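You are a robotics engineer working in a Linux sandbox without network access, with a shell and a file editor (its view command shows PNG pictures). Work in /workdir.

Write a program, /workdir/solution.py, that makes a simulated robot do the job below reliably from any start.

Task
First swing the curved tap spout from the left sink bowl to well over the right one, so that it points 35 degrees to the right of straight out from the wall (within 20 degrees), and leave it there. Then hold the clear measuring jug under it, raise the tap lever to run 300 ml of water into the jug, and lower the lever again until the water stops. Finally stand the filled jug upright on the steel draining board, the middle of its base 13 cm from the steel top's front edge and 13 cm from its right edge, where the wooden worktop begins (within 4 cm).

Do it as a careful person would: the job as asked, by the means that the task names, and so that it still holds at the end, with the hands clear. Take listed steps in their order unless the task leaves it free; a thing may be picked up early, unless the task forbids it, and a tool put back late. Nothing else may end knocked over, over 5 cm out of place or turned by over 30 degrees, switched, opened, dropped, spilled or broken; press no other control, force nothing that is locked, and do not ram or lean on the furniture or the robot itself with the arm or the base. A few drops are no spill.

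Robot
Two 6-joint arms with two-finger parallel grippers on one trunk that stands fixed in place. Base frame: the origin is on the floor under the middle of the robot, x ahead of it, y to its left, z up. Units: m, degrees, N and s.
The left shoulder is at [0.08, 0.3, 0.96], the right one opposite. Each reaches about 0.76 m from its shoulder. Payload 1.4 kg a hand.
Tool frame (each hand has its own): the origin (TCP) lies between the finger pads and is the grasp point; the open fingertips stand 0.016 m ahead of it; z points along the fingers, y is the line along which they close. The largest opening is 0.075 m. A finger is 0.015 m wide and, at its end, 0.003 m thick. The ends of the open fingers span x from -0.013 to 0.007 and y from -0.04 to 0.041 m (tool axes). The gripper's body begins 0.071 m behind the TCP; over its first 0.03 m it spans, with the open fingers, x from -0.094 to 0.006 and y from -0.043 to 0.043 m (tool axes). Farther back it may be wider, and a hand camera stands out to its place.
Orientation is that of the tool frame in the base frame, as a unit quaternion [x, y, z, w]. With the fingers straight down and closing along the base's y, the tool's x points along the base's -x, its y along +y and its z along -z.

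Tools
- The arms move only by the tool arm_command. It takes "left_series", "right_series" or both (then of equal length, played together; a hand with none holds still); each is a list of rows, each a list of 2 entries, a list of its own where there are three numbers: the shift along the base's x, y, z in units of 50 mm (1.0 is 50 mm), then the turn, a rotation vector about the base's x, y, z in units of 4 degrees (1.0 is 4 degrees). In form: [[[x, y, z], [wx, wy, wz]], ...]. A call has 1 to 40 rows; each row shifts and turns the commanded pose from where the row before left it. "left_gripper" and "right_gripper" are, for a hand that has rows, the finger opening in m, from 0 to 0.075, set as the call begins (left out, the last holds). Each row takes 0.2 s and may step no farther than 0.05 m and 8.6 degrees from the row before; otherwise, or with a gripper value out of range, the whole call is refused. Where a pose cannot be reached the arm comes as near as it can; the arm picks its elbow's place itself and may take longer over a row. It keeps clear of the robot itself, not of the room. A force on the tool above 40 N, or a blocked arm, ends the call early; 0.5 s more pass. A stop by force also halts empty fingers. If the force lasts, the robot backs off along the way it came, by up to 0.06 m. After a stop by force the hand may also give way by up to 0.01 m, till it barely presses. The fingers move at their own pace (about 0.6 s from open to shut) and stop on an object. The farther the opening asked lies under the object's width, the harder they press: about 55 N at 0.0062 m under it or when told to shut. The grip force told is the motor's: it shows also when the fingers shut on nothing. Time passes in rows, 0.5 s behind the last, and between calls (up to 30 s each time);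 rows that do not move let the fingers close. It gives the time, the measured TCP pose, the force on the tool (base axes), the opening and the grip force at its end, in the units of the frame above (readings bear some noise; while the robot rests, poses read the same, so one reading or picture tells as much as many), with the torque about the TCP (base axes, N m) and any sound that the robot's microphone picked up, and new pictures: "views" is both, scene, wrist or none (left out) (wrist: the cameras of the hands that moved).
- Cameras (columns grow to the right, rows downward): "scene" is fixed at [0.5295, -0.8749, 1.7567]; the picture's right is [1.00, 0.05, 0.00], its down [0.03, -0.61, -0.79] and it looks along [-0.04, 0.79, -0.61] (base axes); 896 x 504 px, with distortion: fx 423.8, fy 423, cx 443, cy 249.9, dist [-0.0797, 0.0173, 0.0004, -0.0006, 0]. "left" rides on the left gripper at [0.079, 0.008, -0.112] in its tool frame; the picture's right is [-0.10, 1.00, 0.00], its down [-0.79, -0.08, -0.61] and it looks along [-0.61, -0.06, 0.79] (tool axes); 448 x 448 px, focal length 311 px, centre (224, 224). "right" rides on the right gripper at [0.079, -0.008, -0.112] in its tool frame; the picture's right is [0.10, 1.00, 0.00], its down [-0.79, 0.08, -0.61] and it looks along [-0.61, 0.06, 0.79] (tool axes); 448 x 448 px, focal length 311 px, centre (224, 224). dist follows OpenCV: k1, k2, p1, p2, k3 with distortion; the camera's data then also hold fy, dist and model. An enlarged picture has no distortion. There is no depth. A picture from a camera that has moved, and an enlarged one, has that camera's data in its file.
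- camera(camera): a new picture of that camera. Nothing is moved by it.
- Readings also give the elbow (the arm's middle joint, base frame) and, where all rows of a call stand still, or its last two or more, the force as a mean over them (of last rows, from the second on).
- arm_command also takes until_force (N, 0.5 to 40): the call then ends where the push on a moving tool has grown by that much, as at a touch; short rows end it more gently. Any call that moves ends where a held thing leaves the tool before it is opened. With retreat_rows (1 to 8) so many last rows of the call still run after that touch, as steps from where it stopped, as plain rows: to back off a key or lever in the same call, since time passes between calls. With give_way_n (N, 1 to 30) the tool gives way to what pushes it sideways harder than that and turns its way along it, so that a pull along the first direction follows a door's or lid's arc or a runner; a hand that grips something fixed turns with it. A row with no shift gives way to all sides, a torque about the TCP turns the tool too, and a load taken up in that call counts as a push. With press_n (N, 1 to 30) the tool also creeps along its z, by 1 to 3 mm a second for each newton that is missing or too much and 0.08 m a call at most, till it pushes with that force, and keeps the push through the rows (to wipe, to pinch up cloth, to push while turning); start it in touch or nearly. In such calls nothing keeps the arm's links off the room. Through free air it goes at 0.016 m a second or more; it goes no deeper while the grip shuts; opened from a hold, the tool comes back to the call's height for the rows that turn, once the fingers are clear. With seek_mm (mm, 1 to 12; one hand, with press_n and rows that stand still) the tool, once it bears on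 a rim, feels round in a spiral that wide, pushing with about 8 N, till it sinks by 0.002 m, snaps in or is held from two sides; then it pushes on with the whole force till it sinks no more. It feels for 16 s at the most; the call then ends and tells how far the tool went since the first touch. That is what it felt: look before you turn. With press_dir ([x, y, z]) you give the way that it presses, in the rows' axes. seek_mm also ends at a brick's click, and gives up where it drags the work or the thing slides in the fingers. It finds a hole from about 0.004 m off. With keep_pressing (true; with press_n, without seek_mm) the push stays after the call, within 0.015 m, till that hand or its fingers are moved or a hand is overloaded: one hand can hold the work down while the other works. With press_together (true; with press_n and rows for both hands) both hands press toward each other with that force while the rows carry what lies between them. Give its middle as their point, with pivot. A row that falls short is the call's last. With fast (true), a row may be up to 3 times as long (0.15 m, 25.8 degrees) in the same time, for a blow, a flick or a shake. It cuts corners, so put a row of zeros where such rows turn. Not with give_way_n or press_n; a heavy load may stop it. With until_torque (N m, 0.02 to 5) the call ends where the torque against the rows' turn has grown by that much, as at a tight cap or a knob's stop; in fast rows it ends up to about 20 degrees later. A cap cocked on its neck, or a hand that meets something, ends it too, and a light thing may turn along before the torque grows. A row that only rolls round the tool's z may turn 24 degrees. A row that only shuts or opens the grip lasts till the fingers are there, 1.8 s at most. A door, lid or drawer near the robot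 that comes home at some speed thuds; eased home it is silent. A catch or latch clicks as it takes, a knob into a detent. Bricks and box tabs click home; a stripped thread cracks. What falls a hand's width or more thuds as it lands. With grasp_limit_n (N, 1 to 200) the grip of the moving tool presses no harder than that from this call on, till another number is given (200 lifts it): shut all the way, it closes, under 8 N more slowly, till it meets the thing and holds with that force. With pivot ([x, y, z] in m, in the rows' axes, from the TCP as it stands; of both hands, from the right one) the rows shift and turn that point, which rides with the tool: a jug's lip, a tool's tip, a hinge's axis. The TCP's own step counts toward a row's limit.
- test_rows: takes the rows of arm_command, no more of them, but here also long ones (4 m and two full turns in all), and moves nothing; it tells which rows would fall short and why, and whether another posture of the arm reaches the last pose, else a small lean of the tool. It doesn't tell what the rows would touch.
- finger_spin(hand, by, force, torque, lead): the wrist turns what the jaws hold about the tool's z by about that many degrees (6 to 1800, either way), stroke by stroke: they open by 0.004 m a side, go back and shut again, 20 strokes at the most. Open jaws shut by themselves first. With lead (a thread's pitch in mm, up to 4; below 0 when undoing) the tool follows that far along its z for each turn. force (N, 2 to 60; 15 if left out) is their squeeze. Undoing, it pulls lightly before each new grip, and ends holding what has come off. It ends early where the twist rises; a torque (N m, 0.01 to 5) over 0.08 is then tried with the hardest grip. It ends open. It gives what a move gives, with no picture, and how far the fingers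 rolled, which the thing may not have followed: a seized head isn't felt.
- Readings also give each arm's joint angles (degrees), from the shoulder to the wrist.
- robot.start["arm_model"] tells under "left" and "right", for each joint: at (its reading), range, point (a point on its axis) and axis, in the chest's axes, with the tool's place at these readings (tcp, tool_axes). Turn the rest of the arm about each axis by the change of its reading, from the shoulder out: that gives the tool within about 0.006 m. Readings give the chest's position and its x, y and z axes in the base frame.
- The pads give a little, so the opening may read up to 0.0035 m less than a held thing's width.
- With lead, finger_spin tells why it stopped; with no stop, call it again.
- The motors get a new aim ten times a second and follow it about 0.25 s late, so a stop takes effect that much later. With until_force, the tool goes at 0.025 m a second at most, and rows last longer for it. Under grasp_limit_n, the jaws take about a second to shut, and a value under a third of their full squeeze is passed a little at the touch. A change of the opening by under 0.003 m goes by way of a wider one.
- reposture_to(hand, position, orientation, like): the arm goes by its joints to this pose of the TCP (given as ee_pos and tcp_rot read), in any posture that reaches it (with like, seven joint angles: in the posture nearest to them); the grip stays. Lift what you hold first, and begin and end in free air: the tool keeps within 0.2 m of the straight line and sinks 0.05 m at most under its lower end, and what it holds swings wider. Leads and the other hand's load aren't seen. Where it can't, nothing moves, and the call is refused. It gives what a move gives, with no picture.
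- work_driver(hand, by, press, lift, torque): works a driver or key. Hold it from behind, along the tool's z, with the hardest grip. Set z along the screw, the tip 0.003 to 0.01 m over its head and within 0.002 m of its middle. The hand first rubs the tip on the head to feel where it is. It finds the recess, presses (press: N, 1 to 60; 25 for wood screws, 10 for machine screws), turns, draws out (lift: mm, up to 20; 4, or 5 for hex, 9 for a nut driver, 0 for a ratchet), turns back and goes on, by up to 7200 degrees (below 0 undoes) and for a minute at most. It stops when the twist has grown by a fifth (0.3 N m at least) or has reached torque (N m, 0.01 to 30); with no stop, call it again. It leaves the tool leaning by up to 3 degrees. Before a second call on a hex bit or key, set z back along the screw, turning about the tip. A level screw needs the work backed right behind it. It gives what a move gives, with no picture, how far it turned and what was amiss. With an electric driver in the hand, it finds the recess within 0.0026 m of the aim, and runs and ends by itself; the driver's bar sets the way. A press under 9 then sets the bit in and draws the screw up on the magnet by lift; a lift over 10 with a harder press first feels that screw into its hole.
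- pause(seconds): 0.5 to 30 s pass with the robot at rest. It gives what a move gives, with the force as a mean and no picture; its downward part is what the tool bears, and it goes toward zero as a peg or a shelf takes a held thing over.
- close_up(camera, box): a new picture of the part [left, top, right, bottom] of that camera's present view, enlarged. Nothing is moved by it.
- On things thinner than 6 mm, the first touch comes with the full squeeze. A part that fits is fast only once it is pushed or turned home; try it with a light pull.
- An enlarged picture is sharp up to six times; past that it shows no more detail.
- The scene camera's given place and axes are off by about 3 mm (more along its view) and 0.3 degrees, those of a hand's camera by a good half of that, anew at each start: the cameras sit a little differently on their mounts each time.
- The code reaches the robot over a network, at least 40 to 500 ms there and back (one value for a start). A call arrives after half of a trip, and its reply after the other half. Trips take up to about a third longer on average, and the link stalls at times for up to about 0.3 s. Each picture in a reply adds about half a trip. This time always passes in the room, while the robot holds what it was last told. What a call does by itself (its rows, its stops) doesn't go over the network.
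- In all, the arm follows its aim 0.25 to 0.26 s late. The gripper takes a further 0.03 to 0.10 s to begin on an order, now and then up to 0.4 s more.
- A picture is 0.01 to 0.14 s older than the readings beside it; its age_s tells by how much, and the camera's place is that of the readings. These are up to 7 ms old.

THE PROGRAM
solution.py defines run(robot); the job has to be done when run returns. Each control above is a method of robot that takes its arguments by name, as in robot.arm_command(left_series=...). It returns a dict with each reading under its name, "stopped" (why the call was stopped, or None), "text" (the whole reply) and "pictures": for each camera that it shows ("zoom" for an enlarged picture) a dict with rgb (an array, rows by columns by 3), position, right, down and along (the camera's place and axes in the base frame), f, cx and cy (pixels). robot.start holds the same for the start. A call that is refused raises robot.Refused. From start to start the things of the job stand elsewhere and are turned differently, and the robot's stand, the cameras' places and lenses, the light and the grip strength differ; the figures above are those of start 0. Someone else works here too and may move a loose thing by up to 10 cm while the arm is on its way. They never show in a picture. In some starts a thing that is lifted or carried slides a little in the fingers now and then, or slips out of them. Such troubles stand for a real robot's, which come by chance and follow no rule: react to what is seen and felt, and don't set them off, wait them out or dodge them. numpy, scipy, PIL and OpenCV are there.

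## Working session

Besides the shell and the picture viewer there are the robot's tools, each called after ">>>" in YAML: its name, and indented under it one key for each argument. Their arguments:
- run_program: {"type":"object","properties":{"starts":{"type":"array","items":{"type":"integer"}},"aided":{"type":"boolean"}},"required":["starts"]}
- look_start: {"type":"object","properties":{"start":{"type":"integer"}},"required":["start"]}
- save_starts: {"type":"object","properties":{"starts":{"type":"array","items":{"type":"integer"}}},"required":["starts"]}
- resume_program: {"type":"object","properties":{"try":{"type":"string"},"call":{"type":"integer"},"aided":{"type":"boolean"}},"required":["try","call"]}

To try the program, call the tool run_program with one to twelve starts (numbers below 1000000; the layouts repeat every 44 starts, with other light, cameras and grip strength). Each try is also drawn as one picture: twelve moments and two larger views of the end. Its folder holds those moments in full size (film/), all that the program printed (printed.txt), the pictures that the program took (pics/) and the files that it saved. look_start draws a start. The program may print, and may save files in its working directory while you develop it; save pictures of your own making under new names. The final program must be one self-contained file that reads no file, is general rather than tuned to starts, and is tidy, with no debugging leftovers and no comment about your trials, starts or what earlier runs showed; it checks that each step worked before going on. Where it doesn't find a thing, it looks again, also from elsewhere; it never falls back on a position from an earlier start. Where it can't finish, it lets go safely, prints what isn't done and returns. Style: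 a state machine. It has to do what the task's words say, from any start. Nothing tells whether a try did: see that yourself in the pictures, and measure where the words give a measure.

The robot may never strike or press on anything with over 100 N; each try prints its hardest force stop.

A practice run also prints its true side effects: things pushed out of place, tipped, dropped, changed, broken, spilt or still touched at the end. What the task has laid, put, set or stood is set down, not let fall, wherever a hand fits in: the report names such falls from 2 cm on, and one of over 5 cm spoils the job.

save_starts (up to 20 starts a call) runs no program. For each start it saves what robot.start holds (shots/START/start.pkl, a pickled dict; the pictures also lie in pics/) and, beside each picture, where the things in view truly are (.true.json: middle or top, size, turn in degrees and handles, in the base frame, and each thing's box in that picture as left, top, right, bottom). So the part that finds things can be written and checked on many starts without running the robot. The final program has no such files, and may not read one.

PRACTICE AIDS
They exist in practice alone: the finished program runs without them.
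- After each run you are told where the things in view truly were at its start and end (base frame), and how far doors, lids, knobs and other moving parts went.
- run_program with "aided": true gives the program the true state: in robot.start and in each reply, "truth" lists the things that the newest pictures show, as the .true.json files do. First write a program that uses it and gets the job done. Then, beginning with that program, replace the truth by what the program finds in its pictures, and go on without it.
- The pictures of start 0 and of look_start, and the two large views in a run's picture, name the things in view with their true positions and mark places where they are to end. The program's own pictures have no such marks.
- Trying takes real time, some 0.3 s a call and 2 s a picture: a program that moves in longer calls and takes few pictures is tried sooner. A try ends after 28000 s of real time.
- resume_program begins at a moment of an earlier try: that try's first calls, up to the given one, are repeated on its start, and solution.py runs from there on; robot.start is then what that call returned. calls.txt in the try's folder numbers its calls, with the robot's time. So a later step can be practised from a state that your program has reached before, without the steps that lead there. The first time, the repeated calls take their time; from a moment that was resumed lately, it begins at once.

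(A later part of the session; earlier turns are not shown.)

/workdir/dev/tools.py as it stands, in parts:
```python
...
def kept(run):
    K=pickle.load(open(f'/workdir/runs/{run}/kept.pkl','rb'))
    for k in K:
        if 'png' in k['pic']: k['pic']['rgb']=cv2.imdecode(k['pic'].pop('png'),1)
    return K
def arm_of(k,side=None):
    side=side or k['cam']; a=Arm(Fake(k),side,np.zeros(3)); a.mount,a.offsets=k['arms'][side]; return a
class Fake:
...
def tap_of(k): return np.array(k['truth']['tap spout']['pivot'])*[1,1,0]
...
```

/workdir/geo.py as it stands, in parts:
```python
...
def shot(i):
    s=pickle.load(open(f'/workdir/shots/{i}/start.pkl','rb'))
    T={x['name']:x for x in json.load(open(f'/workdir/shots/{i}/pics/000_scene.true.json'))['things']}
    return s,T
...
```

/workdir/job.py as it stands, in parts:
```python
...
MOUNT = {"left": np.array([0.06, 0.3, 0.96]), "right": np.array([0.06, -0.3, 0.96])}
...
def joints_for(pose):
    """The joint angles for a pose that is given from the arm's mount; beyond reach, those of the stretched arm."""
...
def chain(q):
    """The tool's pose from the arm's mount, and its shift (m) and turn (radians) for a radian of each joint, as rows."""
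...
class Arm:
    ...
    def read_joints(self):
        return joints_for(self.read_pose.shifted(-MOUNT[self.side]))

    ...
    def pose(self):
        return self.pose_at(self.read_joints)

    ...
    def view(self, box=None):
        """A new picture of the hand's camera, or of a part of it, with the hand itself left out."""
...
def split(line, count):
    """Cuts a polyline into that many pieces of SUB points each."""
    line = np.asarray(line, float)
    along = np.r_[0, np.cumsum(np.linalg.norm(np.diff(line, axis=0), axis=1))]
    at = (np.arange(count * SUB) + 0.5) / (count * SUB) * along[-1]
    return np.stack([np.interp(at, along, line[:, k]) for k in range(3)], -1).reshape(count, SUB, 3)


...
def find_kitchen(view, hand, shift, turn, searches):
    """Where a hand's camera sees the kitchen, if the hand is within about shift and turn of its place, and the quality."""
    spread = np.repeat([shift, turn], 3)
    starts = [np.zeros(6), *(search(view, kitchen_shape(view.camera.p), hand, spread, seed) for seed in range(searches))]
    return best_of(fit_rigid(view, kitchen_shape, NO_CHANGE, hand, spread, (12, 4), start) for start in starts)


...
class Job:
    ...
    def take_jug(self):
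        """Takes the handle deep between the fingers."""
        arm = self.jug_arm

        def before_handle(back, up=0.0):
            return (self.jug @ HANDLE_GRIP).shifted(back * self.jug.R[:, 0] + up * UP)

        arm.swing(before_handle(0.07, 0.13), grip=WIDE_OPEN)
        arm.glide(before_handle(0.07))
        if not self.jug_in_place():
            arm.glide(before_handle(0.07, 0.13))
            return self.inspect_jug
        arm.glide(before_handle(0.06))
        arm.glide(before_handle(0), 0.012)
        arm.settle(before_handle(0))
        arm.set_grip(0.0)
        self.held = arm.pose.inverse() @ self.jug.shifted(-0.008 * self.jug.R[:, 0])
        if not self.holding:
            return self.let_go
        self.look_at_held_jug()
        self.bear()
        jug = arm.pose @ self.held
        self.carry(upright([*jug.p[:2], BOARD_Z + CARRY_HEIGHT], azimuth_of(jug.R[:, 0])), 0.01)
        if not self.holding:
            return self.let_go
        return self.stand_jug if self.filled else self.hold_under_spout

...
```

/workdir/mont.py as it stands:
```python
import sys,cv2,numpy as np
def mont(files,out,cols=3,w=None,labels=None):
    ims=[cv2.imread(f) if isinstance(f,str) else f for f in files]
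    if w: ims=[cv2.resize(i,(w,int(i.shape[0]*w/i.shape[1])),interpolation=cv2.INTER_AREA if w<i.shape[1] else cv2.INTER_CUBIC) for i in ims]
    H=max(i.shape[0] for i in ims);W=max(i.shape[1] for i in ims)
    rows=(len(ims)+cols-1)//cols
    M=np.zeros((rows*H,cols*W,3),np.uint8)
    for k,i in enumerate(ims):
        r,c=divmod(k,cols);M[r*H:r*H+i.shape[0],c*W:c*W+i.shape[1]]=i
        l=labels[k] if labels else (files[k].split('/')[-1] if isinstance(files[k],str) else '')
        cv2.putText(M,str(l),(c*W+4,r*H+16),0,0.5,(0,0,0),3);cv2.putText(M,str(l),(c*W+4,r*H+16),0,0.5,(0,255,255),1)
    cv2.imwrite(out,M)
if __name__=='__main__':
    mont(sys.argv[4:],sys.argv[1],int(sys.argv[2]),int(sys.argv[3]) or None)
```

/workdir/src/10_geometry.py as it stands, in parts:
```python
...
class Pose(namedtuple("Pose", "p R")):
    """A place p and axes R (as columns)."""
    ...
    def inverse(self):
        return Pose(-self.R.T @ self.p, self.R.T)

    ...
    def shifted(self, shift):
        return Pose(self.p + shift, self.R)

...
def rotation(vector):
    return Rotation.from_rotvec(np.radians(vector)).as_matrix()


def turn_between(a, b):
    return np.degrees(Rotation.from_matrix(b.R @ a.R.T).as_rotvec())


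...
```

```bash
cd /workdir && cut -c1-215 runs/016_start1/log.txt | sed 's/mixer knob/mk/; s/hold_under_spout/hus/' | sed -n 1,175p | grep -v "^#.*view camera" 
```

```text
#1 locate_sink camera TRUE jug [-0.324 -0.543] yaw 77.0 tilt 0 foot 0.897 spout -45.0
     > sink 0.3 [ 0.779  0.32  -0.002]
#2 t=5.0 place_hands/swing l at=[-0.392 -0.017  1.158] err=[-1 -1 -2] rot=[-0.1  0.7 -0.4] F=[1.9, 0.9, 5.4] gap=0.0753  
     > look left 0.28 [-20.  -8.  28.] [-3.4 -8.5  1.4]
#4 t=16.6 place_hands/swing r at=[-0.421 -0.486  1.16 ] err=[ 0 -2 -1] rot=[-0.3  0.6 -0.3] F=[-0.1, -1.8, -2.6] gap=0.0749  
     > look right 0.27 [-12.  -8.   1.] [-0.3 -0.6  0.8]
#6 t=27.1 check_spout/swing l at=[-0.31  -0.013  1.154] err=[ 0 -2  4] rot=[-0.1 -0.2 -0.4] F=[0.9, -0.5, 2.6] gap=0.0753  
     > look left 0.37 [-13.  -0.  -4.] [-0.1  0.2 -0.2]
     > spout -44.7 0.17
#8 t=31.0 swing_spout/glide l at=[-0.186  0.101  1.159] err=[-2 -2 -3] rot=[-0.2  0.8  0.1] F=[-6.2, -1.5, -1.7] gap=0.0753  
     > look left 0.3 [ -4.   8. -12.] [-0.2  0.8 -0.1]
#10 t=33.5 swing_spout/glide l at=[-0.099  0.105  1.182] err=[-3  1  4] rot=[-0.1 -0.5 -0.2] F=[-9.5, -1.9, -1.9] gap=0.0753  
#11 t=34.8 swing_spout/glide l at=[-0.094  0.081  1.177] err=[ 2  2 -1] rot=[-0.3 -0.1 -0.1] F=[8.4, 2.3, 2.2] gap=0.0753  
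#12 t=43.3 swing_spout l at=[-0.1   -0.112  1.181] err=[-2  8  4] rot=[-0.1 -0.7  1.2] F=[-7.2, 2.1, -1.7] gap=0.0753  
#13 t=44.8 swing_spout/glide l at=[-0.11  -0.085  1.171] err=[ 2 -2 -7] rot=[ 0.6  0.7 -0.3] F=[7.7, -2.6, 0.9] gap=0.0753  
#14 t=47.0 swing_spout/glide l at=[-0.205 -0.108  1.156] err=[ 3 -1 -5] rot=[-0.2  0.6 -0.3] F=[5.9, -1.4, 0.7] gap=0.0753  
#15 t=49.2 check_spout/swing l at=[-0.308 -0.011  1.152] err=[ 2 -2  2] rot=[ 0.3 -0.6 -0.1] F=[-0.5, -1.8, -1.4] gap=0.0753  
     > look left 0.34 [ 2. -5.  9.] [-0.1 -0.9  0.1]
     > spout 42.3 0.21
#17 t=55.0 seek_jug/swing r at=[-0.612 -0.933  1.16 ] err=[-1  2  1] rot=[-0.2  0.2  0.1] F=[0.8, 0.8, -0.3] gap=0.0749  
#18 seek_jug/scene_view close_up TRUE jug [-0.324 -0.543] yaw 77.0 tilt 0 foot 0.897 spout 41.4 lever 0.0 mk 0.0
     > scene jug 0.21 [-0.325 -0.544  0.896] 74
#19 t=62.8 inspect_jug/swing r at=[-0.463 -0.572  1.129] err=[ 0 -1 -1] rot=[-0.1 -0.3 -0.3] F=[-0.4, -0.8, -1.8] gap=0.0749  
     > look right 0.25 [ 0. -0. -2.] [ 0.1 -0.5 -0.2]
     > wrist jug 0.16 [-0.322 -0.542  0.895] 77
     > turn 85 [-0.27  -0.53   0.897] 162 dip 40
#21 t=70.4 turn_jug/swing r at=[-0.371 -0.576  1.098] err=[-2 -1  0] rot=[0.5 0.4 0.2] F=[-3.7, -3.2, -4.0] gap=0.0547  
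     > look right 0.3 [ 1.  2. -6.] [0.  0.2 0.1]
     > in place 0.17 [-0.322 -0.545  0.895] 78
#23 t=72.2 turn_jug/glide r at=[-0.369 -0.579  1.066] err=[ 0  1 -1] rot=[-0.   0.3 -0.2] F=[5.0, 4.4, 3.8] gap=0.0547  
#24 t=73.9 turn_jug/glide r at=[-0.369 -0.579  1.026] err=[ 0  1 -1] rot=[-0.1  0.5 -0.1] F=[3.1, 3.3, 1.6] gap=0.0547  
#25 t=75.6 turn_jug/set_grip r at=[-0.368 -0.578  1.027] err=[1 2 0] rot=[ 0.4 -0.2 -0.4] F=[1.0, -0.4, 0.3] gap=0.0045  
#26 t=77.1 turn_jug/glide r at=[-0.371 -0.58   1.043] err=[-6  0 -6] rot=[-0.2  1.7  0.5] F=[-5.8, -4.8, -6.2] gap=0.0045  
#27 t=82.6 turn_jug r at=[-0.244 -0.578  1.047] err=[-4 -2 -7] rot=[-0.8  1.2 -0.4] F=[-4.6, 1.1, -1.5] gap=0.0045  
#28 t=84.4 turn_jug/glide r at=[-0.243 -0.578  1.031] err=[-3  1  1] rot=[-0.1  0.3 -0. ] F=[1.6, -0.4, 2.0] gap=0.0045  
#29 t=85.8 turn_jug/set_grip r at=[-0.242 -0.578  1.03 ] err=[-2  0  0] rot=[-0.1  0.1 -0.2] F=[-2.1, 0.2, -1.5] gap=0.0453  
#30 t=88.1 turn_jug/glide r at=[-0.243 -0.579  1.112] err=[-1  0  2] rot=[ 0.  -0.4 -0. ] F=[-6.4, 0.3, -6.1] gap=0.0453  
#31 t=90.0 turn_jug/set_grip r at=[-0.244 -0.578  1.113] err=[-2  0  3] rot=[-0.  -0.4  0.1] F=[-0.1, -0.3, 0.2] gap=0.075  
#32 t=92.3 inspect_jug/swing r at=[-0.407 -0.558  1.13 ] err=[3 0 0] rot=[0.  0.  0.2] F=[4.0, 0.6, 4.6] gap=0.075  
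     > look right 0.23 [-1. -2.  3.] [-0.  -0.  -0.1]
     > wrist jug 0.19 [-0.272 -0.538  0.895] 165
#34 t=97.7 take_jug/swing r at=[-0.402 -0.502  1.107] err=[ 0  0 -2] rot=[-0.1  0.5  0.2] F=[3.3, 3.0, 3.6] gap=0.075  
#35 t=100.0 take_jug/glide r at=[-0.403 -0.503  0.983] err=[-1  0  4] rot=[ 0.4 -0.2  0. ] F=[0.3, 0.7, 3.7] gap=0.075  
     > look right 0.31 [-1.  3.  3.] [-0.3  0.1  0.2]
     > in place 0.19 [-0.272 -0.538  0.897] 166
#37 t=101.9 take_jug/glide r at=[-0.394 -0.508  0.981] err=[0 0 2] rot=[ 0.2 -0.2 -0.1] F=[-0.3, 1.4, 0.2] gap=0.075  
#38 t=104.2 take_jug/glide r at=[-0.34  -0.525  0.978] err=[-4 -2 -2] rot=[-0.1  0.2 -0.2] F=[-3.0, -1.0, -0.1] gap=0.075  
#39 t=105.3 take_jug/settle r at=[-0.335 -0.522  0.983] err=[-3 -2  0] rot=[ 0.  -0.1 -0.4] F=[-2.4, -1.6, -1.2] gap=0.075  
#40 t=107.0 take_jug/set_grip r at=[-0.334 -0.521  0.983] err=[-3 -1  0] rot=[ 0.1 -0.1 -0.1] F=[-1.5, -1.2, -0.5] gap=0.0183  
     > look right 0.33 [ 0.  0. -1.] [-0.   0.   0.1]
     > held 0.16 [68. -1. 86.] [-0.  -1.  -0.7]
#42 t=109.8 take_jug/carry/glide r at=[-0.335 -0.523  1.002] err=[ -7  -2 -20] rot=[-1.6  3.2  0.7] F=[-0.4, -0.4, -4.6] gap=0.0183  
     > look right 0.32 [ 0. -2. -2.] [-0.1 -0.   0.3]
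     > held 0.16 [70. -1. 86.] [ 0.2 -0.1 -1. ]
#44 t=116.1 hus/carry/glide r at=[-0.22  -0.196  1.014] err=[ -4  -7 -15] rot=[-1.9  2.4 -0.6] F=[-7.1, -5.5, -3.4] gap=0.0183  
     > look right 0.19 [-0. -5. -8.] [-0.8  0.9 -0.4]
     > held 0.16 [69. -1. 86.] [ 0.1 -0.6 -0.7]
#46 t=122.2 hus/carry/glide r at=[-0.172 -0.158  0.98 ] err=[ -4  -5 -17] rot=[-2.3  2.5 -0.3] F=[-3.6, -3.2, -1.1] gap=0.0183  
#47 t=123.2 hus/settle r at=[-0.169 -0.155  0.976] err=[ -4  -5 -17] rot=[-2.4  2.6 -0.5] F=[-1.1, -1.6, 0.0] gap=0.0183  
     > look right 0.19 [-5. -1. -5.] [ 0.2 -0.2  0.1]
     > held 0.15 [71. -0. 86.] [ 0.2  0.3 -0.3]
     > under [-4. -1. -5.] 0.017550467346358366
#49 t=128.9 grip_lever/swing l at=[-0.237  0.03   1.099] err=[-4 -2 -5] rot=[-0.2  0.7 -0.3] F=[-3.0, -1.2, -1.3] gap=0.0501  
#50 t=130.8 grip_lever/glide l at=[-0.157  0.04   1.059] err=[-4 -1 -2] rot=[-0.   0.6 -0.3] F=[-6.9, 0.2, 0.9] gap=0.0501  
     > look left 0.35 [ -9.  -0. -19.] [-0.   0.6  0.1]
#52 t=133.5 grip_lever/glide l at=[-0.068  0.052  1.032] err=[-3  1  4] rot=[ 0.  -0.4 -0.3] F=[-8.0, -0.5, 1.3] gap=0.0501  
     > look left 0.3 [ -7.  -1. -12.] [-0.1  0.2  0.1]
#54 t=137.1 grip_lever/glide l at=[0.006 0.061 0.986] err=[ -3   2 -30] rot=[-0.5  3.8 -0.2] F=[8.8, 0.7, -1.7] gap=0.0501 stopped in row 9 (left hand): the arm was blocked; the commanded pose is now the measured on
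#55 t=139.0 grip_lever/settle l at=[0.008 0.061 0.991] err=[ -1   1 -25] rot=[-0.3  2.6 -0.2] F=[5.4, 0.7, -2.3] gap=0.0501 stopped in row 3 (left hand): the arm was blocked; the commanded pose is now the measured o
#56 t=140.8 grip_lever/settle l at=[0.003 0.06  1.066] err=[ 2  2 50] rot=[ 0.7 -5.4 -0.2] F=[1.8, 0.2, 1.5] gap=0.0501 stopped in row 3 (left hand): the arm was blocked; the commanded pose is now the measured one {
#57 t=142.9 grip_lever/set_grip l at=[0.002 0.06  1.08 ] err=[ 1  0 14] rot=[ 0.4 -2.3 -0. ] F=[6.8, 0.6, 0.1] gap=0.0 stopped in row 3 (left hand): the arm was blocked; the commanded pose is now the measured one {'
#58 t=145.1 leave_lever/set_grip l at=[0.003 0.061 1.075] err=[-1  0 -6] rot=[-0.1  1.1 -0. ] F=[-0.3, -0.2, 0.2] gap=0.05 stopped in row 3 (left hand): the arm was blocked; the commanded pose is now the measured on
#59 t=148.3 leave_lever/glide l at=[-0.072  0.063  1.131] err=[  4  13 104] rot=[  4.8 -16.1   1.2] F=[-9.9, -1.4, -1.4] gap=0.05 stopped in row 10 (left hand): the arm was blocked (hand on something outside); the c
     > look left 0.12 [0. 0. 0.] [0. 0. 0.]
#61 t=154.1 leave_lever/glide l at=[-0.233  0.034  1.056] err=[ -3   1 -48] rot=[-1.2  6.2  0.3] F=[-5.0, -0.3, -4.0] gap=0.05 stopped in row 10 (left hand): the arm was blocked; the commanded pose is now the measur
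#62 t=157.4 leave_lever/swing l at=[-0.411  0.031  1.155] err=[ 8  0 13] rot=[ 0.1 -2.   0.2] F=[2.0, 0.0, 0.6] gap=0.05  
#63 t=160.5 grip_lever/swing l at=[-0.231  0.035  1.125] err=[ 4  3 21] rot=[ 0.6 -2.1 -0.1] F=[-1.7, 0.5, 0.6] gap=0.05  
#64 t=162.4 grip_lever/glide l at=[-0.153  0.043  1.076] err=[ 2  2 14] rot=[ 0.6 -1.1 -0.2] F=[-7.0, -0.3, -0.4] gap=0.05  
     > look left 0.34 [9. 2. 8.] [ 0.1 -0.6  0.1]
#66 t=164.8 grip_lever/glide l at=[-0.063  0.054  1.045] err=[ 3  3 16] rot=[ 0.3 -1.6 -0.1] F=[-9.2, -0.7, 0.0] gap=0.05  
     > look left 0.32 [-8. -2. -8.] [-0.   0.3  0.1]
#68 t=168.3 grip_lever/glide l at=[0.008 0.061 0.994] err=[  0   2 -22] rot=[-0.2  2.4  0. ] F=[1.9, -0.4, -3.0] gap=0.05 stopped in row 9 (left hand): the arm was blocked; the commanded pose is now the measured one
#69 t=170.1 grip_lever/settle l at=[0.008 0.061 0.993] err=[ -1   2 -23] rot=[-0.2  2.7  0.1] F=[1.5, 1.0, -1.9] gap=0.05 stopped in row 3 (left hand): the arm was blocked; the commanded pose is now the measured one
#70 t=172.0 grip_lever/settle l at=[0.005 0.06  1.018] err=[0 1 2] rot=[0.  0.2 0. ] F=[4.5, 0.4, 1.5] gap=0.05 stopped in row 3 (left hand): the arm was blocked; the commanded pose is now the measured one {'stopped
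#71 t=174.0 grip_lever/set_grip l at=[0.004 0.061 1.046] err=[ 2  1 28] rot=[ 0.4 -3.6  0. ] F=[7.2, 1.1, -0.3] gap=0.0 stopped in row 3 (left hand): the arm was blocked; the commanded pose is now the measured one {
#72 t=175.7 leave_lever/set_grip l at=[0.    0.06  1.058] err=[-2  0 12] rot=[ 0.2 -1.1 -0.1] F=[-9.6, -0.1, -1.1] gap=0.0503  
#73 t=178.9 leave_lever/glide l at=[-0.071  0.063  1.09 ] err=[ 0 13 62] rot=[ 3.7 -8.5  0.9] F=[-10.4, -1.1, -1.2] gap=0.0503 stopped in row 9 (left hand): the arm was blocked; the commanded pose is now the measure
     > look left 0.13 [0. 0. 0.] [0. 0. 0.]
#75 t=184.3 leave_lever/glide l at=[-0.231  0.034  1.08 ] err=[  1   1 -25] rot=[-0.6  2.7  0.3] F=[2.5, 0.6, -2.5] gap=0.0503  
#76 t=187.6 leave_lever/swing l at=[-0.415  0.028  1.123] err=[  4  -3 -17] rot=[-1.2  1.8  0.2] F=[1.3, 0.8, 1.2] gap=0.0503  
#77 t=190.7 grip_lever/swing l at=[-0.232  0.033  1.097] err=[ 0  1 -7] rot=[-0.5  1.5 -0. ] F=[-1.8, 0.8, 1.4] gap=0.0503  
#78 t=192.6 grip_lever/glide l at=[-0.155  0.042  1.048] err=[ -2   1 -14] rot=[-0.6  2.5  0. ] F=[-2.0, -0.1, -0.3] gap=0.0503  
     > look left 0.34 [9. 2. 7.] [ 0.2 -0.4 -0.1]
#80 t=195.0 grip_lever/glide l at=[-0.066  0.051  1.017] err=[ -3   0 -11] rot=[-0.8  2.1 -0.2] F=[-9.4, 0.0, 0.3] gap=0.0503  
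     > look left 0.29 [-9. -0. -6.] [ 0.   0.3 -0.2]
#82 t=198.5 grip_lever/glide l at=[0.005 0.059 0.97 ] err=[ -5   0 -46] rot=[-1.1  5.6 -0.1] F=[5.3, 0.9, -1.9] gap=0.0503 stopped in row 9 (left hand): the arm was blocked; the commanded pose is now the measured on
#83 t=200.5 grip_lever/settle l at=[-0.001  0.059  1.092] err=[ 0  1 75] rot=[ 0.7 -8.1 -0.2] F=[-2.2, -1.2, 2.3] gap=0.0503 stopped in row 4 (left hand): the arm was blocked; the commanded pose is now the measured 
#84 t=201.8 grip_lever/set_grip l at=[0.002 0.06  1.068] err=[  0   0 -19] rot=[-0.2  2.2  0.2] F=[-4.7, -0.7, 0.9] gap=0.0001  
#85 t=204.0 leave_lever/set_grip l at=[0.008 0.061 1.   ] err=[  0   1 -87] rot=[-1.1  9.1  0.1] F=[3.4, 0.8, -4.1] gap=0.05 stopped in row 3 (left hand): the arm was blocked; the commanded pose is now the measured 
#86 t=207.0 leave_lever/glide l at=[-0.073  0.05   1.084] err=[-2 -1 56] rot=[ 0.6 -7.1 -0.2] F=[-13.9, -2.1, -1.3] gap=0.05 stopped in row 9 (left hand): the arm was blocked; the commanded pose is now the measured 
     > look left 0.34 [-15.  -4.  -7.] [-0.2 -0.4  0.3]
#88 t=210.2 leave_lever/glide l at=[-0.226  0.031  1.089] err=[  7  -1 -17] rot=[-0.3  1.6  0.2] F=[7.0, -0.4, 1.2] gap=0.05  
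#89 t=213.4 leave_lever/swing l at=[-0.424  0.028  1.115] err=[  6  -2 -20] rot=[-0.5  2.5 -0.1] F=[1.7, -1.0, 0.2] gap=0.05  
#90 t=216.7 grip_lever/swing l at=[-0.231  0.035  1.095] err=[  1   3 -10] rot=[0.1 1.8 0.3] F=[0.5, 0.4, 2.1] gap=0.05  
#91 t=218.6 grip_lever/glide l at=[-0.153  0.044  1.044] err=[ -1   3 -17] rot=[ 0.1  2.9 -0. ] F=[-6.1, -0.9, -0.7] gap=0.05  
     > look left 0.32 [24.  4. 12.] [ 0.1  0.1 -0.1]
#93 t=221.1 grip_lever/glide l at=[-0.064  0.054  1.012] err=[ -2   2 -16] rot=[ 0.1  3.2 -0.1] F=[-6.2, -0.3, 0.4] gap=0.05  
     > look left 0.23 [-6. -2. -8.] [ 0.1 -0.1  0.1]
#95 t=224.6 grip_lever/glide l at=[0.001 0.06  0.937] err=[ -6   1 -35] rot=[-0.1  4.1 -0.1] F=[3.0, 0.7, -4.1] gap=0.05 stopped in row 9 (left hand): the arm was blocked; the commanded pose is now the measured one 
#96 t=226.4 grip_lever/set_grip l at=[0.001 0.06  1.027] err=[ 9  1 89] rot=[ 1.1 -9.5  0.1] F=[-4.0, -0.8, 3.2] gap=0.0 stopped in row 3 (left hand): the arm was blocked; the commanded pose is now the measured one 
#97 t=227.7 leave_lever/set_grip l at=[0.001 0.061 0.962] err=[ -6   0 -55] rot=[-0.7  6.3  0.1] F=[3.1, 1.4, -4.6] gap=0.0504  
#98 t=229.9 leave_lever/glide l at=[-0.064  0.052  1.006] err=[ -1   0 -22] rot=[0.1 2.  0.1] F=[3.0, -1.1, -2.2] gap=0.0504  
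     > look left 0.29 [-22.  -2. -14.] [-0.2  1.4 -0.3]
#100 t=233.4 leave_lever/glide l at=[-0.231  0.031  1.079] err=[  2  -1 -26] rot=[-0.   2.5 -0.3] F=[5.6, -0.1, 0.5] gap=0.0504  
#101 t=236.7 leave_lever/swing l at=[-0.436  0.028  1.106] err=[  0  -2 -29] rot=[-0.9  3.   0.2] F=[-2.5, -1.2, -6.1] gap=0.0504  
#102 t=240.0 grip_lever/swing l at=[-0.235  0.033  1.083] err=[ -2   1 -21] rot=[-0.4  2.6 -0.1] F=[0.5, 2.3, 3.4] gap=0.0504  
#103 t=241.9 grip_lever/glide l at=[-0.157  0.043  1.034] err=[ -5   2 -28] rot=[-0.4  3.7 -0.1] F=[-9.2, -0.4, -1.0] gap=0.0504  
     > look left 0.34 [30.  4. 24.] [-0.  -1.5  0.2]
#105 t=244.5 grip_lever/glide l at=[-0.066  0.053  1.003] err=[ -4   1 -24] rot=[-0.5  3.1  0. ] F=[-12.0, -1.4, -0.4] gap=0.0504  
     > look left 0.27 [-6.  0. -3.] [ 0.2  0.5 -0.2]
REFUSED arm_command row 9 steps farther than a row can; nothing moved
Traceback (most recent call last):
  File "/workdir/dev/harness.py", line 51, in run
    try: j.run()
         ~~~~~^^
  File "/workdir/job.py", line 622, in run
    state = state()
  File "/workdir/job.py", line 923, in grip_lever
    arm.glide(self.at_lever(), 0.012)
    ~~~~~~~~~^^^^^^^^^^^^^^^^^^^^^^^^
  File "/workdir/job.py", line 227, in glide
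    return self.move(lambda t: start.towards(pose, t), step, **options)
           ~~~~~~~~~^^^^^^^^^^^^^^^^^^^^^^^^^^^^^^^^^^^^^^^^^^^^^^^^^^^
  File "/workdir/job.py", line 222, in move
    return self.trace(lambda t: self.order_for(pose_at(t)), step, **options)
           ~~~~~~~~~~^^^^^^^^^^^^^^^^^^^^^^^^^^^^^^^^^^^^^^^^^^^^^^^^^^^^^^^
  File "/workdir/job.py", line 219, in trace
    return self.follow([order_at(t) + (1 - t) * lag for t in eased], **options)
           ~~~~~~~~~~~^^^^^^^^^^^^^^^^^^^^^^^^^^^^^^^^^^^^^^^^^^^^^^^^^^^^^^^^^
  File "/workdir/job.py", line 204, in follow
    reply = self.link.call("arm_command", **{f"{self.side}_series": rows}, **options)
  File "/workdir/job.py", line 121, in call
    reply = getattr(self.robot, control)(**arguments)
  File "/workdir/dev/harness.py", line 29, in call
    try: r=getattr(s.r,name)(**k)
           ~~~~~~~~~~~~~~~~~^^^^^
```

View /workdir/runs/016_start1/film.png

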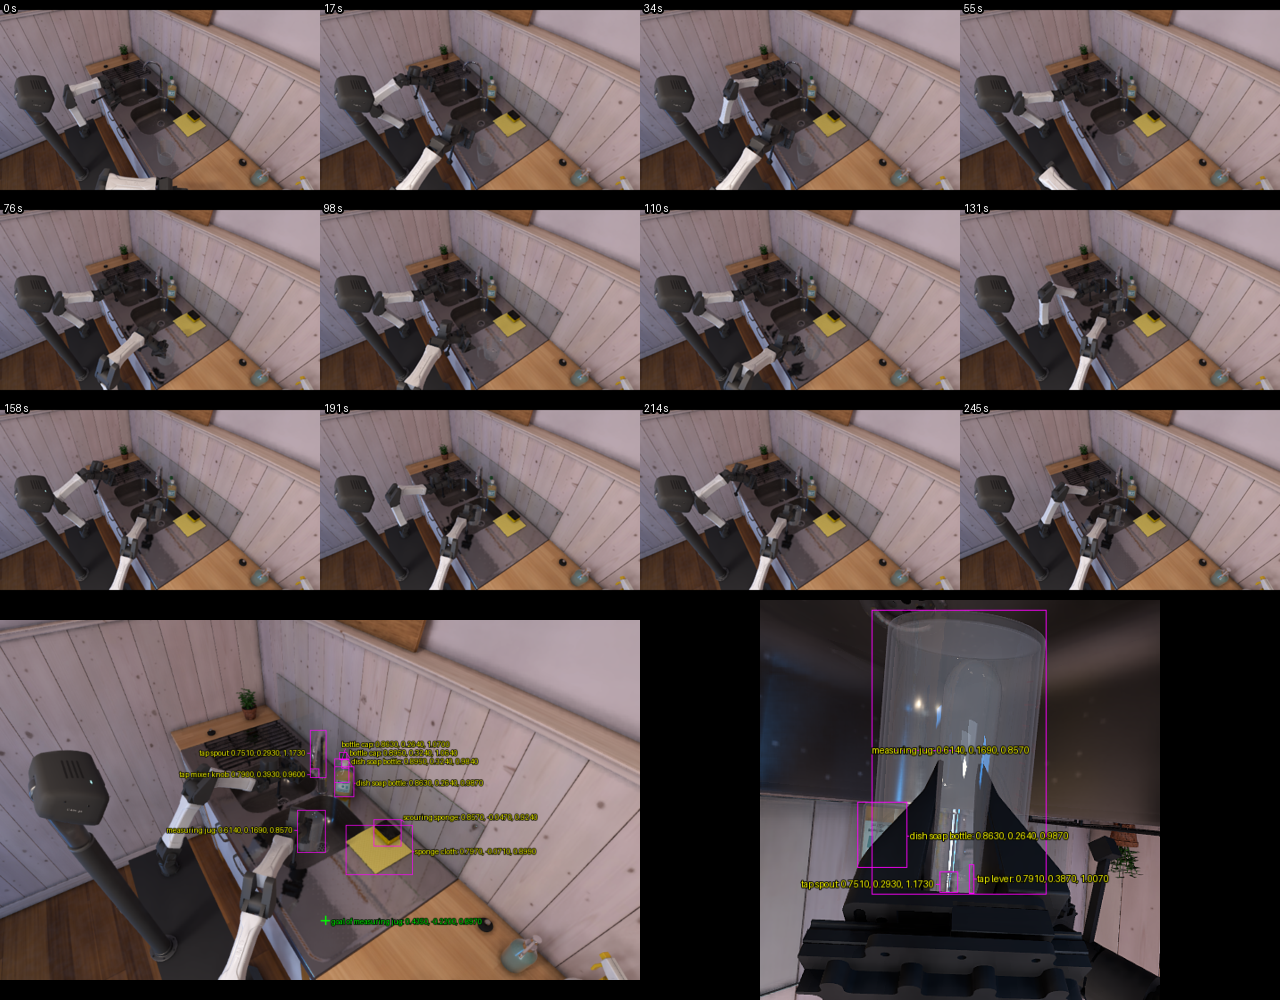

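```bash
cd /workdir && cat > t18.py <<'E'
import sys; sys.path.insert(0,'dev')
from tools import *
from scipy.optimize import least_squares
def looks(run,side):
    K=kept(run); out=[]
    for k,k2 in zip(K,K[1:]):
        if k['cam']==side and 'look/' in k['tag'] and not np.allclose(k['arms'][side][1],k2['arms'][side][1]):
            a=arm_of(k); a.mount,a.offsets=k2['arms'][side]; out.append((a.read_joints,a.pose,k['tag'],a.mount+tap_of(k)-MOUNT[side],a.offsets,k['held'] is not None,k['volume']))
    return out,MOUNT[side]-tap_of(K[0])
if __name__=='__main__':
  for run in sys.argv[1:]:
    for side in 'left','right':
        L,m=looks(run,side)
        def res(x,L=L): 
            r=[]
            for q,P,*_ in L:
                Q=chain(q+x[:6])[0].shifted(m+x[6:9]/1000); r+=[*((P.p-Q.p)*1000),*turn_between(Q,P)]
            return np.array(r)
        s=least_squares(lambda x:np.r_[(res(x).reshape(-1,6)/[3,3,3,.4,.4,.4]).ravel(),x/([4]*6+[4]*3)],np.zeros(9),loss='soft_l1')
        print(run,side,s.x.round(1))
        for l,r in list(zip(L,res(s.x).reshape(-1,6)))[:12]: print('  ',l[2][:22].ljust(22),l[0].round(),'res',r.round(1),'| seq',(l[3]*1000).round(),l[4].round(1))
E
python3 t18.py 016_start1; grep -n "^#54\|^#57\|^#59" runs/016_start1/log.txt | cut -c100-600
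```

```text
016_start1 left [  0.2   0.5  -0.7  -8.   -0.8  -4.  -37.4   2.    1.9]
   place_hands/look/view  [  1. -18.  93.  51.  -0.   0.] res [ 0.9  0.3 -0.9  0.3 -0.3 -0.2] | seq [ 2.  4. -9.] [-0.  -6.   0.6 -3.2 -0.7 -3.7]
   check_spout/look/view  [  2. -15. 129. -21.   0.   4.] res [ 1.4 -0.4  0.   0.1 -0.2 -0.2] | seq [ -3.   4. -10.] [ 0.  -7.9  2.3 -2.7 -0.9 -3.9]
   swing_spout/look/view  [ 18.  19. 100. -31. -15.   1.] res [ 0.5 -1.2 10.5 -0.   0.6 -0.3] | seq [ -5.   5. -12.] [ 1.1 -7.6  3.4 -3.4 -2.  -4.1]
   check_spout/look/view  [  0. -12. 125. -22.   2.   4.] res [ 1.3  1.5 -0.2 -0.  -0.3 -0.2] | seq [ -4.   3. -11.] [ 0.4 -7.5  2.4 -3.5 -1.3 -4.1]
   grip_lever/look/view   [  6.  26. 102. -28.   1.   4.] res [-0.1 -0.6  3.4 -0.1  0.3 -0.2] | seq [ -8.   3. -16.] [ 0.5 -7.2  4.8 -5.5 -1.3 -4. ]
   grip_lever/look/view   [  6.  48.  73. -21.   1.   4.] res [-1.6  0.1  2.9 -0.2  0.5 -0.1] | seq [-14.   2. -19.] [ 0.5 -7.1  6.5 -7.1 -1.2 -4.1]
   grip_lever/look/view   [  6.  27.  92. -21.   1.   5.] res [ 0.9  1.   0.3 -0.1 -0.1  0.1] | seq [ -9.   3. -17.] [ 0.6 -6.3  4.7 -6.7 -1.1 -4.1]
   grip_lever/look/view   [  6.  47.  70. -18.   1.   4.] res [-1.2 -0.2  1.8 -0.1  0.2  0.2] | seq [-15.   2. -20.] [ 0.4 -6.7  6.2 -7.5 -0.8 -4.1]
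   grip_lever/look/view   [  6.  28.  93. -19.   1.   4.] res [ 1.2  1.1 -0.1  0.1 -0.2  0.1] | seq [-11.   3. -17.] [ 0.6 -6.1  4.5 -6.8 -1.1 -3.9]
   grip_lever/look/view   [  6.  48.  71. -16.   1.   3.] res [-1.6  1.9  2.3  0.1  0.2 -0.1] | seq [-16.   2. -19.] [ 0.6 -6.6  6.1 -7.5 -1.4 -3.9]
   leave_lever/look/view  [  6.  45.  68. -21.   1.   4.] res [-17.6  -2.2  -5.8  -0.1  -0.2   0.2] | seq [-26.   0. -24.] [ 0.4 -7.6  8.7 -9.5 -0.8 -4.1]
   grip_lever/look/view   [  6.  32.  86. -15.   1.   5.] res [ 1.1  0.9 -0.7  0.  -0.1  0.1] | seq [-13.   2. -17.] [ 0.5 -5.5  4.2 -7.  -1.1 -4. ]
016_start1 right [-0.3  0.3 -1.   0.3  0.7 -1.  -4.5 -0.1 -3. ]
   place_hands/look/view  [ 24. -18.  92.  51.  -0.   0.] res [-0.6 -1.2  0.6 -0.  -0.1 -0.1] | seq [ 6.  3. -1.] [-0.1 -2.1  0.9  0.8  0.5 -1. ]
   inspect_jug/look/view  [ 12. -13.  85.  73.  -1.   1.] res [-1.5  1.2 -0.1 -0.  -0.6 -0.2] | seq [ 5.  4. -3.] [-0.2 -2.5  1.2  0.3  0.4 -0.8]
   turn_jug/jug_in_place/ [ 24.  12.  71.  82. -48.  71.] res [ 0.5  0.9  0.   0.1 -0.5  0. ] | seq [ 5.  3. -5.] [ 0.  -2.1  1.7 -0.2  0.5 -0.7]
   inspect_jug/look/view  [12. -0. 73. 73. -0.  0.] res [-1.5  0.9  0.2  0.1 -0.2 -0.2] | seq [ 5.  3. -3.] [-0.2 -2.3  1.4  0.2  0.5 -0.8]
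   take_jug/jug_in_place/ [ 40. -14. 138.   1. -50.  29.] res [ 0.4 -0.2  0.8  0.  -0.2  0.1] | seq [ 5.  4. -2.] [ 0.2 -2.1  0.9  0.8  0.3 -0.8]
   take_jug/look_at_held_ [ 28.  -4. 133. -12. -39.  19.] res [-0.6  2.5  1.2 -0.  -0.1  0.2] | seq [ 5.  4. -2.] [ 0.3 -2.   1.   0.6  0.3 -0.9]
   hold_under_spout/look_ [ 27.  -5. 126.  -0. -37.  19.] res [-0.3  0.3 -1.4 -0.1 -0.2  0.5] | seq [ 5.  3. -4.] [ 0.  -2.1  1.4 -0.   0.8 -1.4]
   hold_under_spout/look_ [41. 47. 56. 10. -3.  2.] res [ 1.7 -3.8 -0.5 -0.9  0.6  0.1] | seq [ 4.  2. -4.] [-0.2 -1.9  2.   0.5  0.6 -1.3]
   hold_under_spout/look_ [41. 70. 26. 12. -2.  2.] res [ 0.2 -1.5 -3.3 -0.7  0.4  0.1] | seq [ 0. -1. -6.] [-0.  -1.6  2.2 -0.3  0.4 -1.3]
8.8, 0.7, -1.7] gap=0.0501 stopped in row 9 (left hand): the arm was blocked; the commanded pose is now the measured one {'stopped in row 9 (left hand)': 'the arm was blocked; the commanded pose is now the measured one'}
6.8, 0.6, 0.1] gap=0.0 stopped in row 3 (left hand): the arm was blocked; the commanded pose is now the measured one {'stopped in row 3 (left hand)': 'the arm was blocked; the commanded pose is now the measured one'}
.2] F=[-9.9, -1.4, -1.4] gap=0.05 stopped in row 10 (left hand): the arm was blocked (hand on something outside); the commanded pose is now the measured one {'stopped in row 10 (left hand)': 'the arm was blocked (hand on something outside); the commanded pose is now the measured one'}
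```

```bash
cd /workdir && cat > t19.py <<'E'
from t18 import *
L,m=looks('016_start1','left'); L=[l for l in L if 'leave' not in l[2]][:8]
K=kept('015_start1'); F=Fake(K[0]); o=tap_of(K[0]); a=Arm(F,'left',o); a.offsets=np.array([0.2,0.5,-0.7,-8,-.8,-4]); a.mount=m+[-0.037,0,0]
for k in K:
    if k['tag'][0]=='L':
        F.set(k); v=a.view(); M,q=find_kitchen(v,a.pose.p,0.01,2,2); L.append((a.read_joints,M.inverse()@a.pose,k['tag']+' %.2f'%q))
pickle.dump((L,m),open('dev/k19.pkl','wb'))
E
python3 t19.py; cat > t20.py <<'E'
from t18 import *
L,m=pickle.load(open('dev/k19.pkl','rb'))
def grav(q):
    P,J=chain(q); lean=np.radians([q[1],q[1]+q[2]-13.74,q[1]+q[2]+q[3]]); s=np.sin(lean)
    return np.array([s[0]*1.0+s[1]*.6+s[2]*.3,s[1]*.6+s[2]*.3,s[2]])
def model(x,q):
    g=grav(q); qq=q+x[:6]+np.r_[0,g*x[15:18],0,0]+q*x[18:24]/100
    return chain(qq)[0].shifted(m+x[6:9]/1000)@Pose(x[9:12]/1000,rotation(x[12:15]))
for name,pr in dict(joint=[6]*6+[1]*3+[.01]*15,mount=[6]*6+[30]*3+[.01]*15,tool=[6]*6+[1]*3+[30]*3+[5]*3+[.01]*9,flex=[6]*6+[1]*3+[.01]*6+[3]*3+[.01]*6,scale=[6]*6+[1]*3+[.01]*9+[5]*6).items():
    def res(x): return np.array([np.r_[(P.p-model(x,q).p)*1000,turn_between(model(x,q),P)] for q,P,*_ in L])
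    s=least_squares(lambda x:np.r_[(res(x)/[3,3,3,.4,.4,.4]).ravel(),x/pr],np.zeros(24))
    print(name,round(s.cost,1),s.x.round(1),np.sqrt((res(s.x)**2).mean(0)).round(1))
for (q,P,t,*_) in L: Q=chain(q)[0].shifted(m); print(t[:20],q.round(),((P.p-Q.p)*1000).round(),turn_between(Q,P).round(1))
E
python3 t20.py
```

```text
joint 237.6 [ 1.2 -5.6  5.9 -8.7 -1.8 -3.9 -6.8  0.9  0.6  0.   0.  -0.  -0.  -0.  -0.   0.   0.   0.   0.   0.   0.  -0.  -0.   0. ] [5.2 4.8 9.5 0.7 1.2 0.2]
mount 125.4 [  0.2  -0.7   1.   -8.7  -0.9  -4.  -32.    3.    4.9   0.   -0.   -0.   -0.   -0.   -0.    0.    0.    0.   -0.   -0.    0.   -0.    0.    0. ] [1.8 0.9 6.  0.5 1.3 0.2]
tool 145.1 [  0.4  -2.9   2.   -7.6  -3.   -2.3  -2.3   0.4   0.3   3.8   5.3 -21.2  -2.    0.1  -1.7   0.    0.    0.   -0.    0.    0.   -0.    0.    0. ] [3.1 2.4 7.8 0.5 1.2 0.2]
flex 146.7 [  1.2  -7.8  -2.2 -10.2  -1.8  -4.   -5.3   1.3   0.1   0.    0.   -0.    0.   -0.   -0.    1.5   9.7   2.    0.   -0.   -0.   -0.   -0.    0. ] [5.2 5.2 6.1 0.4 0.9 0.2]
scale 157.1 [ 0.6 -6.9  5.2 -8.3 -1.5 -4.  -4.7  1.3 -0.   0.   0.  -0.   0.  -0.  -0.   0.   0.   0.   4.5  3.1  1.1 -1.9  1.7  1.4] [6.  2.8 7.  0.4 1.  0.3]
place_hands/look/vie [  1. -18.  93.  51.  -0.   0.] [-11.  -2.  29.] [-3.4 -8.5  1.4]
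check_spout/look/vie [  2. -15. 129. -21.   0.   4.] [-28.  -2.  38.] [-3.6 -8.5 -0.9]
swing_spout/look/vie [ 18.  19. 100. -31. -15.   1.] [-32.  -1.  46.] [-1.5 -7.4 -1.3]
check_spout/look/vie [  0. -12. 125. -22.   2.   4.] [-29.  -1.  38.] [-3.9 -8.7 -1. ]
grip_lever/look/view [  6.  26. 102. -28.   1.   4.] [-24.  -1.  38.] [-3.3 -8.3 -0.3]
grip_lever/look/view [  6.  48.  73. -21.   1.   4.] [-27.  -0.  37.] [-3.3 -8.1 -0.3]
grip_lever/look/view [  6.  27.  92. -21.   1.   5.] [-25.   1.  36.] [-3.2 -8.7 -0.2]
grip_lever/look/view [  6.  47.  70. -18.   1.   4.] [-28.  -0.  37.] [-3.2 -8.4 -0.1]
L1 0.23 [ 21.  30.  33.  78. -21.  22.] [-11.  10.  46.] [  1.2 -12.5   2. ]
L2 0.41 [ 27.  11. 107. -40. -35.  -7.] [-37.  -3.  36.] [-0.2 -6.2 -1.9]
L3 0.38 [ -1.  -4. 122. -39.   5.   1.] [-37.   0.  42.] [-3.7 -8.2 -1.6]
L4 0.31 [ 22.  17.  82.  13. -31.  12.] [-21.   2.  29.] [-1.2 -7.3  0.7]
L5 0.38 [ 19.  32.  89. -29. -34.   2.] [-31.   0.  34.] [-1.4 -6.7 -0.7]
L6 0.34 [ 29.  -4. 128. -29. -38.   3.] [-28.  -1.  31.] [-0.1 -6.8 -0.7]
L7 0.27 [ 33.  10.  95.  28. -60.  38.] [-21.   9.  20.] [ 0.7 -5.2  0.8]
```

```bash
cd /workdir && cat > t21.py <<'E'
from t18 import *
K=kept('016_start1')
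for k in K[1:40:3]:
    if k['cam'] in('left','right'):
        a=arm_of(k); print(k['cam'],a.read_joints.round(1),k['read'][k['cam']+'_joint angles'],k['read'][k['cam']+'_elbow'])
from geo import shot
for run in '016_start1','016_start7','016_start10','016_start15':
  s,T=shot(int(run.split('start')[1]))
  for side in 'left','right':
    L,m=looks(run,side); L=[l for l in L if 'leave_lever' not in l[2] and l[6]==0][:10]
    def res(x): return np.array([np.r_[(P.p-chain(q+x[:6])[0].p-m)*1000-x[6:9],turn_between(chain(q+x[:6])[0],P)] for q,P,*_ in L])
    r=least_squares(lambda x:np.r_[(res(x)/[3,3,3,.4,.4,.4]).ravel(),x/([3]*6+[30]*3)],np.zeros(9),loss='soft_l1')
    q0=joints_for(Pose(np.array(s[side+'_ee_pos'])-MOUNT[side],Rotation.from_quat(s[side+'_tcp_rot']).as_matrix()))
    print(run,side,len(L),r.x.round(1),'at start pose',(1000*(chain(q0+r.x[:6])[0].p-chain(q0)[0].p)+r.x[6:]).round(),np.sqrt((res(r.x)**2).mean(0)).round(1))
E
python3 t21.py
```

```text
left [  1.  -17.9  92.6  51.   -0.3   0.2] [-0.9, -17.9, 0.0, 92.7, 50.9, 89.8, -0.1] [-0.001, 0.3019, 1.2114]
left [ 17.7  19.4 100.4 -31.1 -14.9   1. ] [-17.7, 19.4, 0.0, 100.5, -31.2, 75.1, -1.0] [0.1631, 0.3323, 1.211]
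right [ 11.6 -12.9  85.   73.   -0.7   1.1] [11.5, -12.8, 0.0, 85.0, 73.0, 90.7, 1.1] [0.0199, -0.3093, 1.2159]
right [ 40.3 -14.  138.    1.  -50.   28.5] [40.2, -14.1, 0.0, 138.1, 0.9, 139.9, 28.5] [0.0268, -0.3262, 1.2149]
right [40.7 47.  56.4 10.2 -2.5  1.9] [40.7, 47.0, 0.0, 56.3, 10.3, 92.6, 1.9] [0.2238, -0.1611, 1.1404]
left [  6.2  47.7  72.7 -20.9   0.7   4.1] [-6.2, 47.7, 0.0, 72.7, -21.0, 90.7, -4.2] [0.274, 0.3233, 1.1404]
left [  6.2  47.5  69.7 -18.5   0.8   4.2] [-6.1, 47.5, 0.0, 69.6, -18.4, 90.8, -4.3] [0.2737, 0.3226, 1.1363]
left [  6.1  48.4  70.6 -16.4   0.6   3.5] [-6.1, 48.4, 0.0, 70.7, -16.5, 90.6, -3.5] [0.2743, 0.3225, 1.132]
left [  6.2  49.3  68.5 -14.3   0.8   4.5] [-6.2, 49.3, 0.0, 68.4, -14.1, 90.8, -4.5] [0.2799, 0.3232, 1.1335]
left [  6.2  49.4  69.9 -15.6   0.8   4. ] [-6.2, 49.4, 0.0, 69.8, -15.5, 90.8, -4.0] [0.2815, 0.3236, 1.1308]
016_start1 left 10 [  0.1   0.1  -0.1  -8.1  -0.8  -4.  -35.3   3.1   3.7] at start pose [-1. -2.  0.] [1.3 0.9 3.1 0.1 0.3 0.2]
016_start1 right 9 [-0.3  0.5 -1.4  0.4  0.7 -1.1 -5.5 -0.1 -3.9] at start pose [-2. -2. -1.] [0.9 1.7 1.1 0.4 0.4 0.2]
016_start7 left 6 [ 0.4  0.3 -0.9  1.9 -1.  -2.2 -0.9  0.9 -5.2] at start pose [-5. -2. -1.] [0.6 0.8 1.  0.1 0.3 0.2]
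016_start7 right 9 [-0.6  0.1 -0.4  2.   2.  -1.3  6.2  1.8 -3.7] at start pose [ 2.  8. -2.] [1.1 1.7 1.1 0.5 0.3 0.2]
016_start10 left 6 [-0.2  0.8 -0.7  0.2  0.4  1.6 -3.6  0.1  2.1] at start pose [-1.  1.  2.] [1.1 0.5 0.6 0.1 0.  0.3]
016_start10 right 10 [-0.4 -0.2 -0.6  1.5  0.5 -4.   5.3  3.7 -6.1] at start pose [ 2.  3. -2.] [1.3 1.3 0.8 0.4 0.3 0.2]
016_start15 left 6 [ 0.7  0.3 -1.2  0.4 -3.2 -2.4 -6.6  6.6 -3.9] at start pose [-4. -2. -0.] [0.8 0.8 0.6 0.1 0.1 0.1]
016_start15 right 9 [ -0.4   0.7  -0.8  -4.4  -0.9  -1.2 -25.2   6.3  -1. ] at start pose [-10. -11.  -2.] [2.3 2.  1.6 0.6 0.4 0.1]
```

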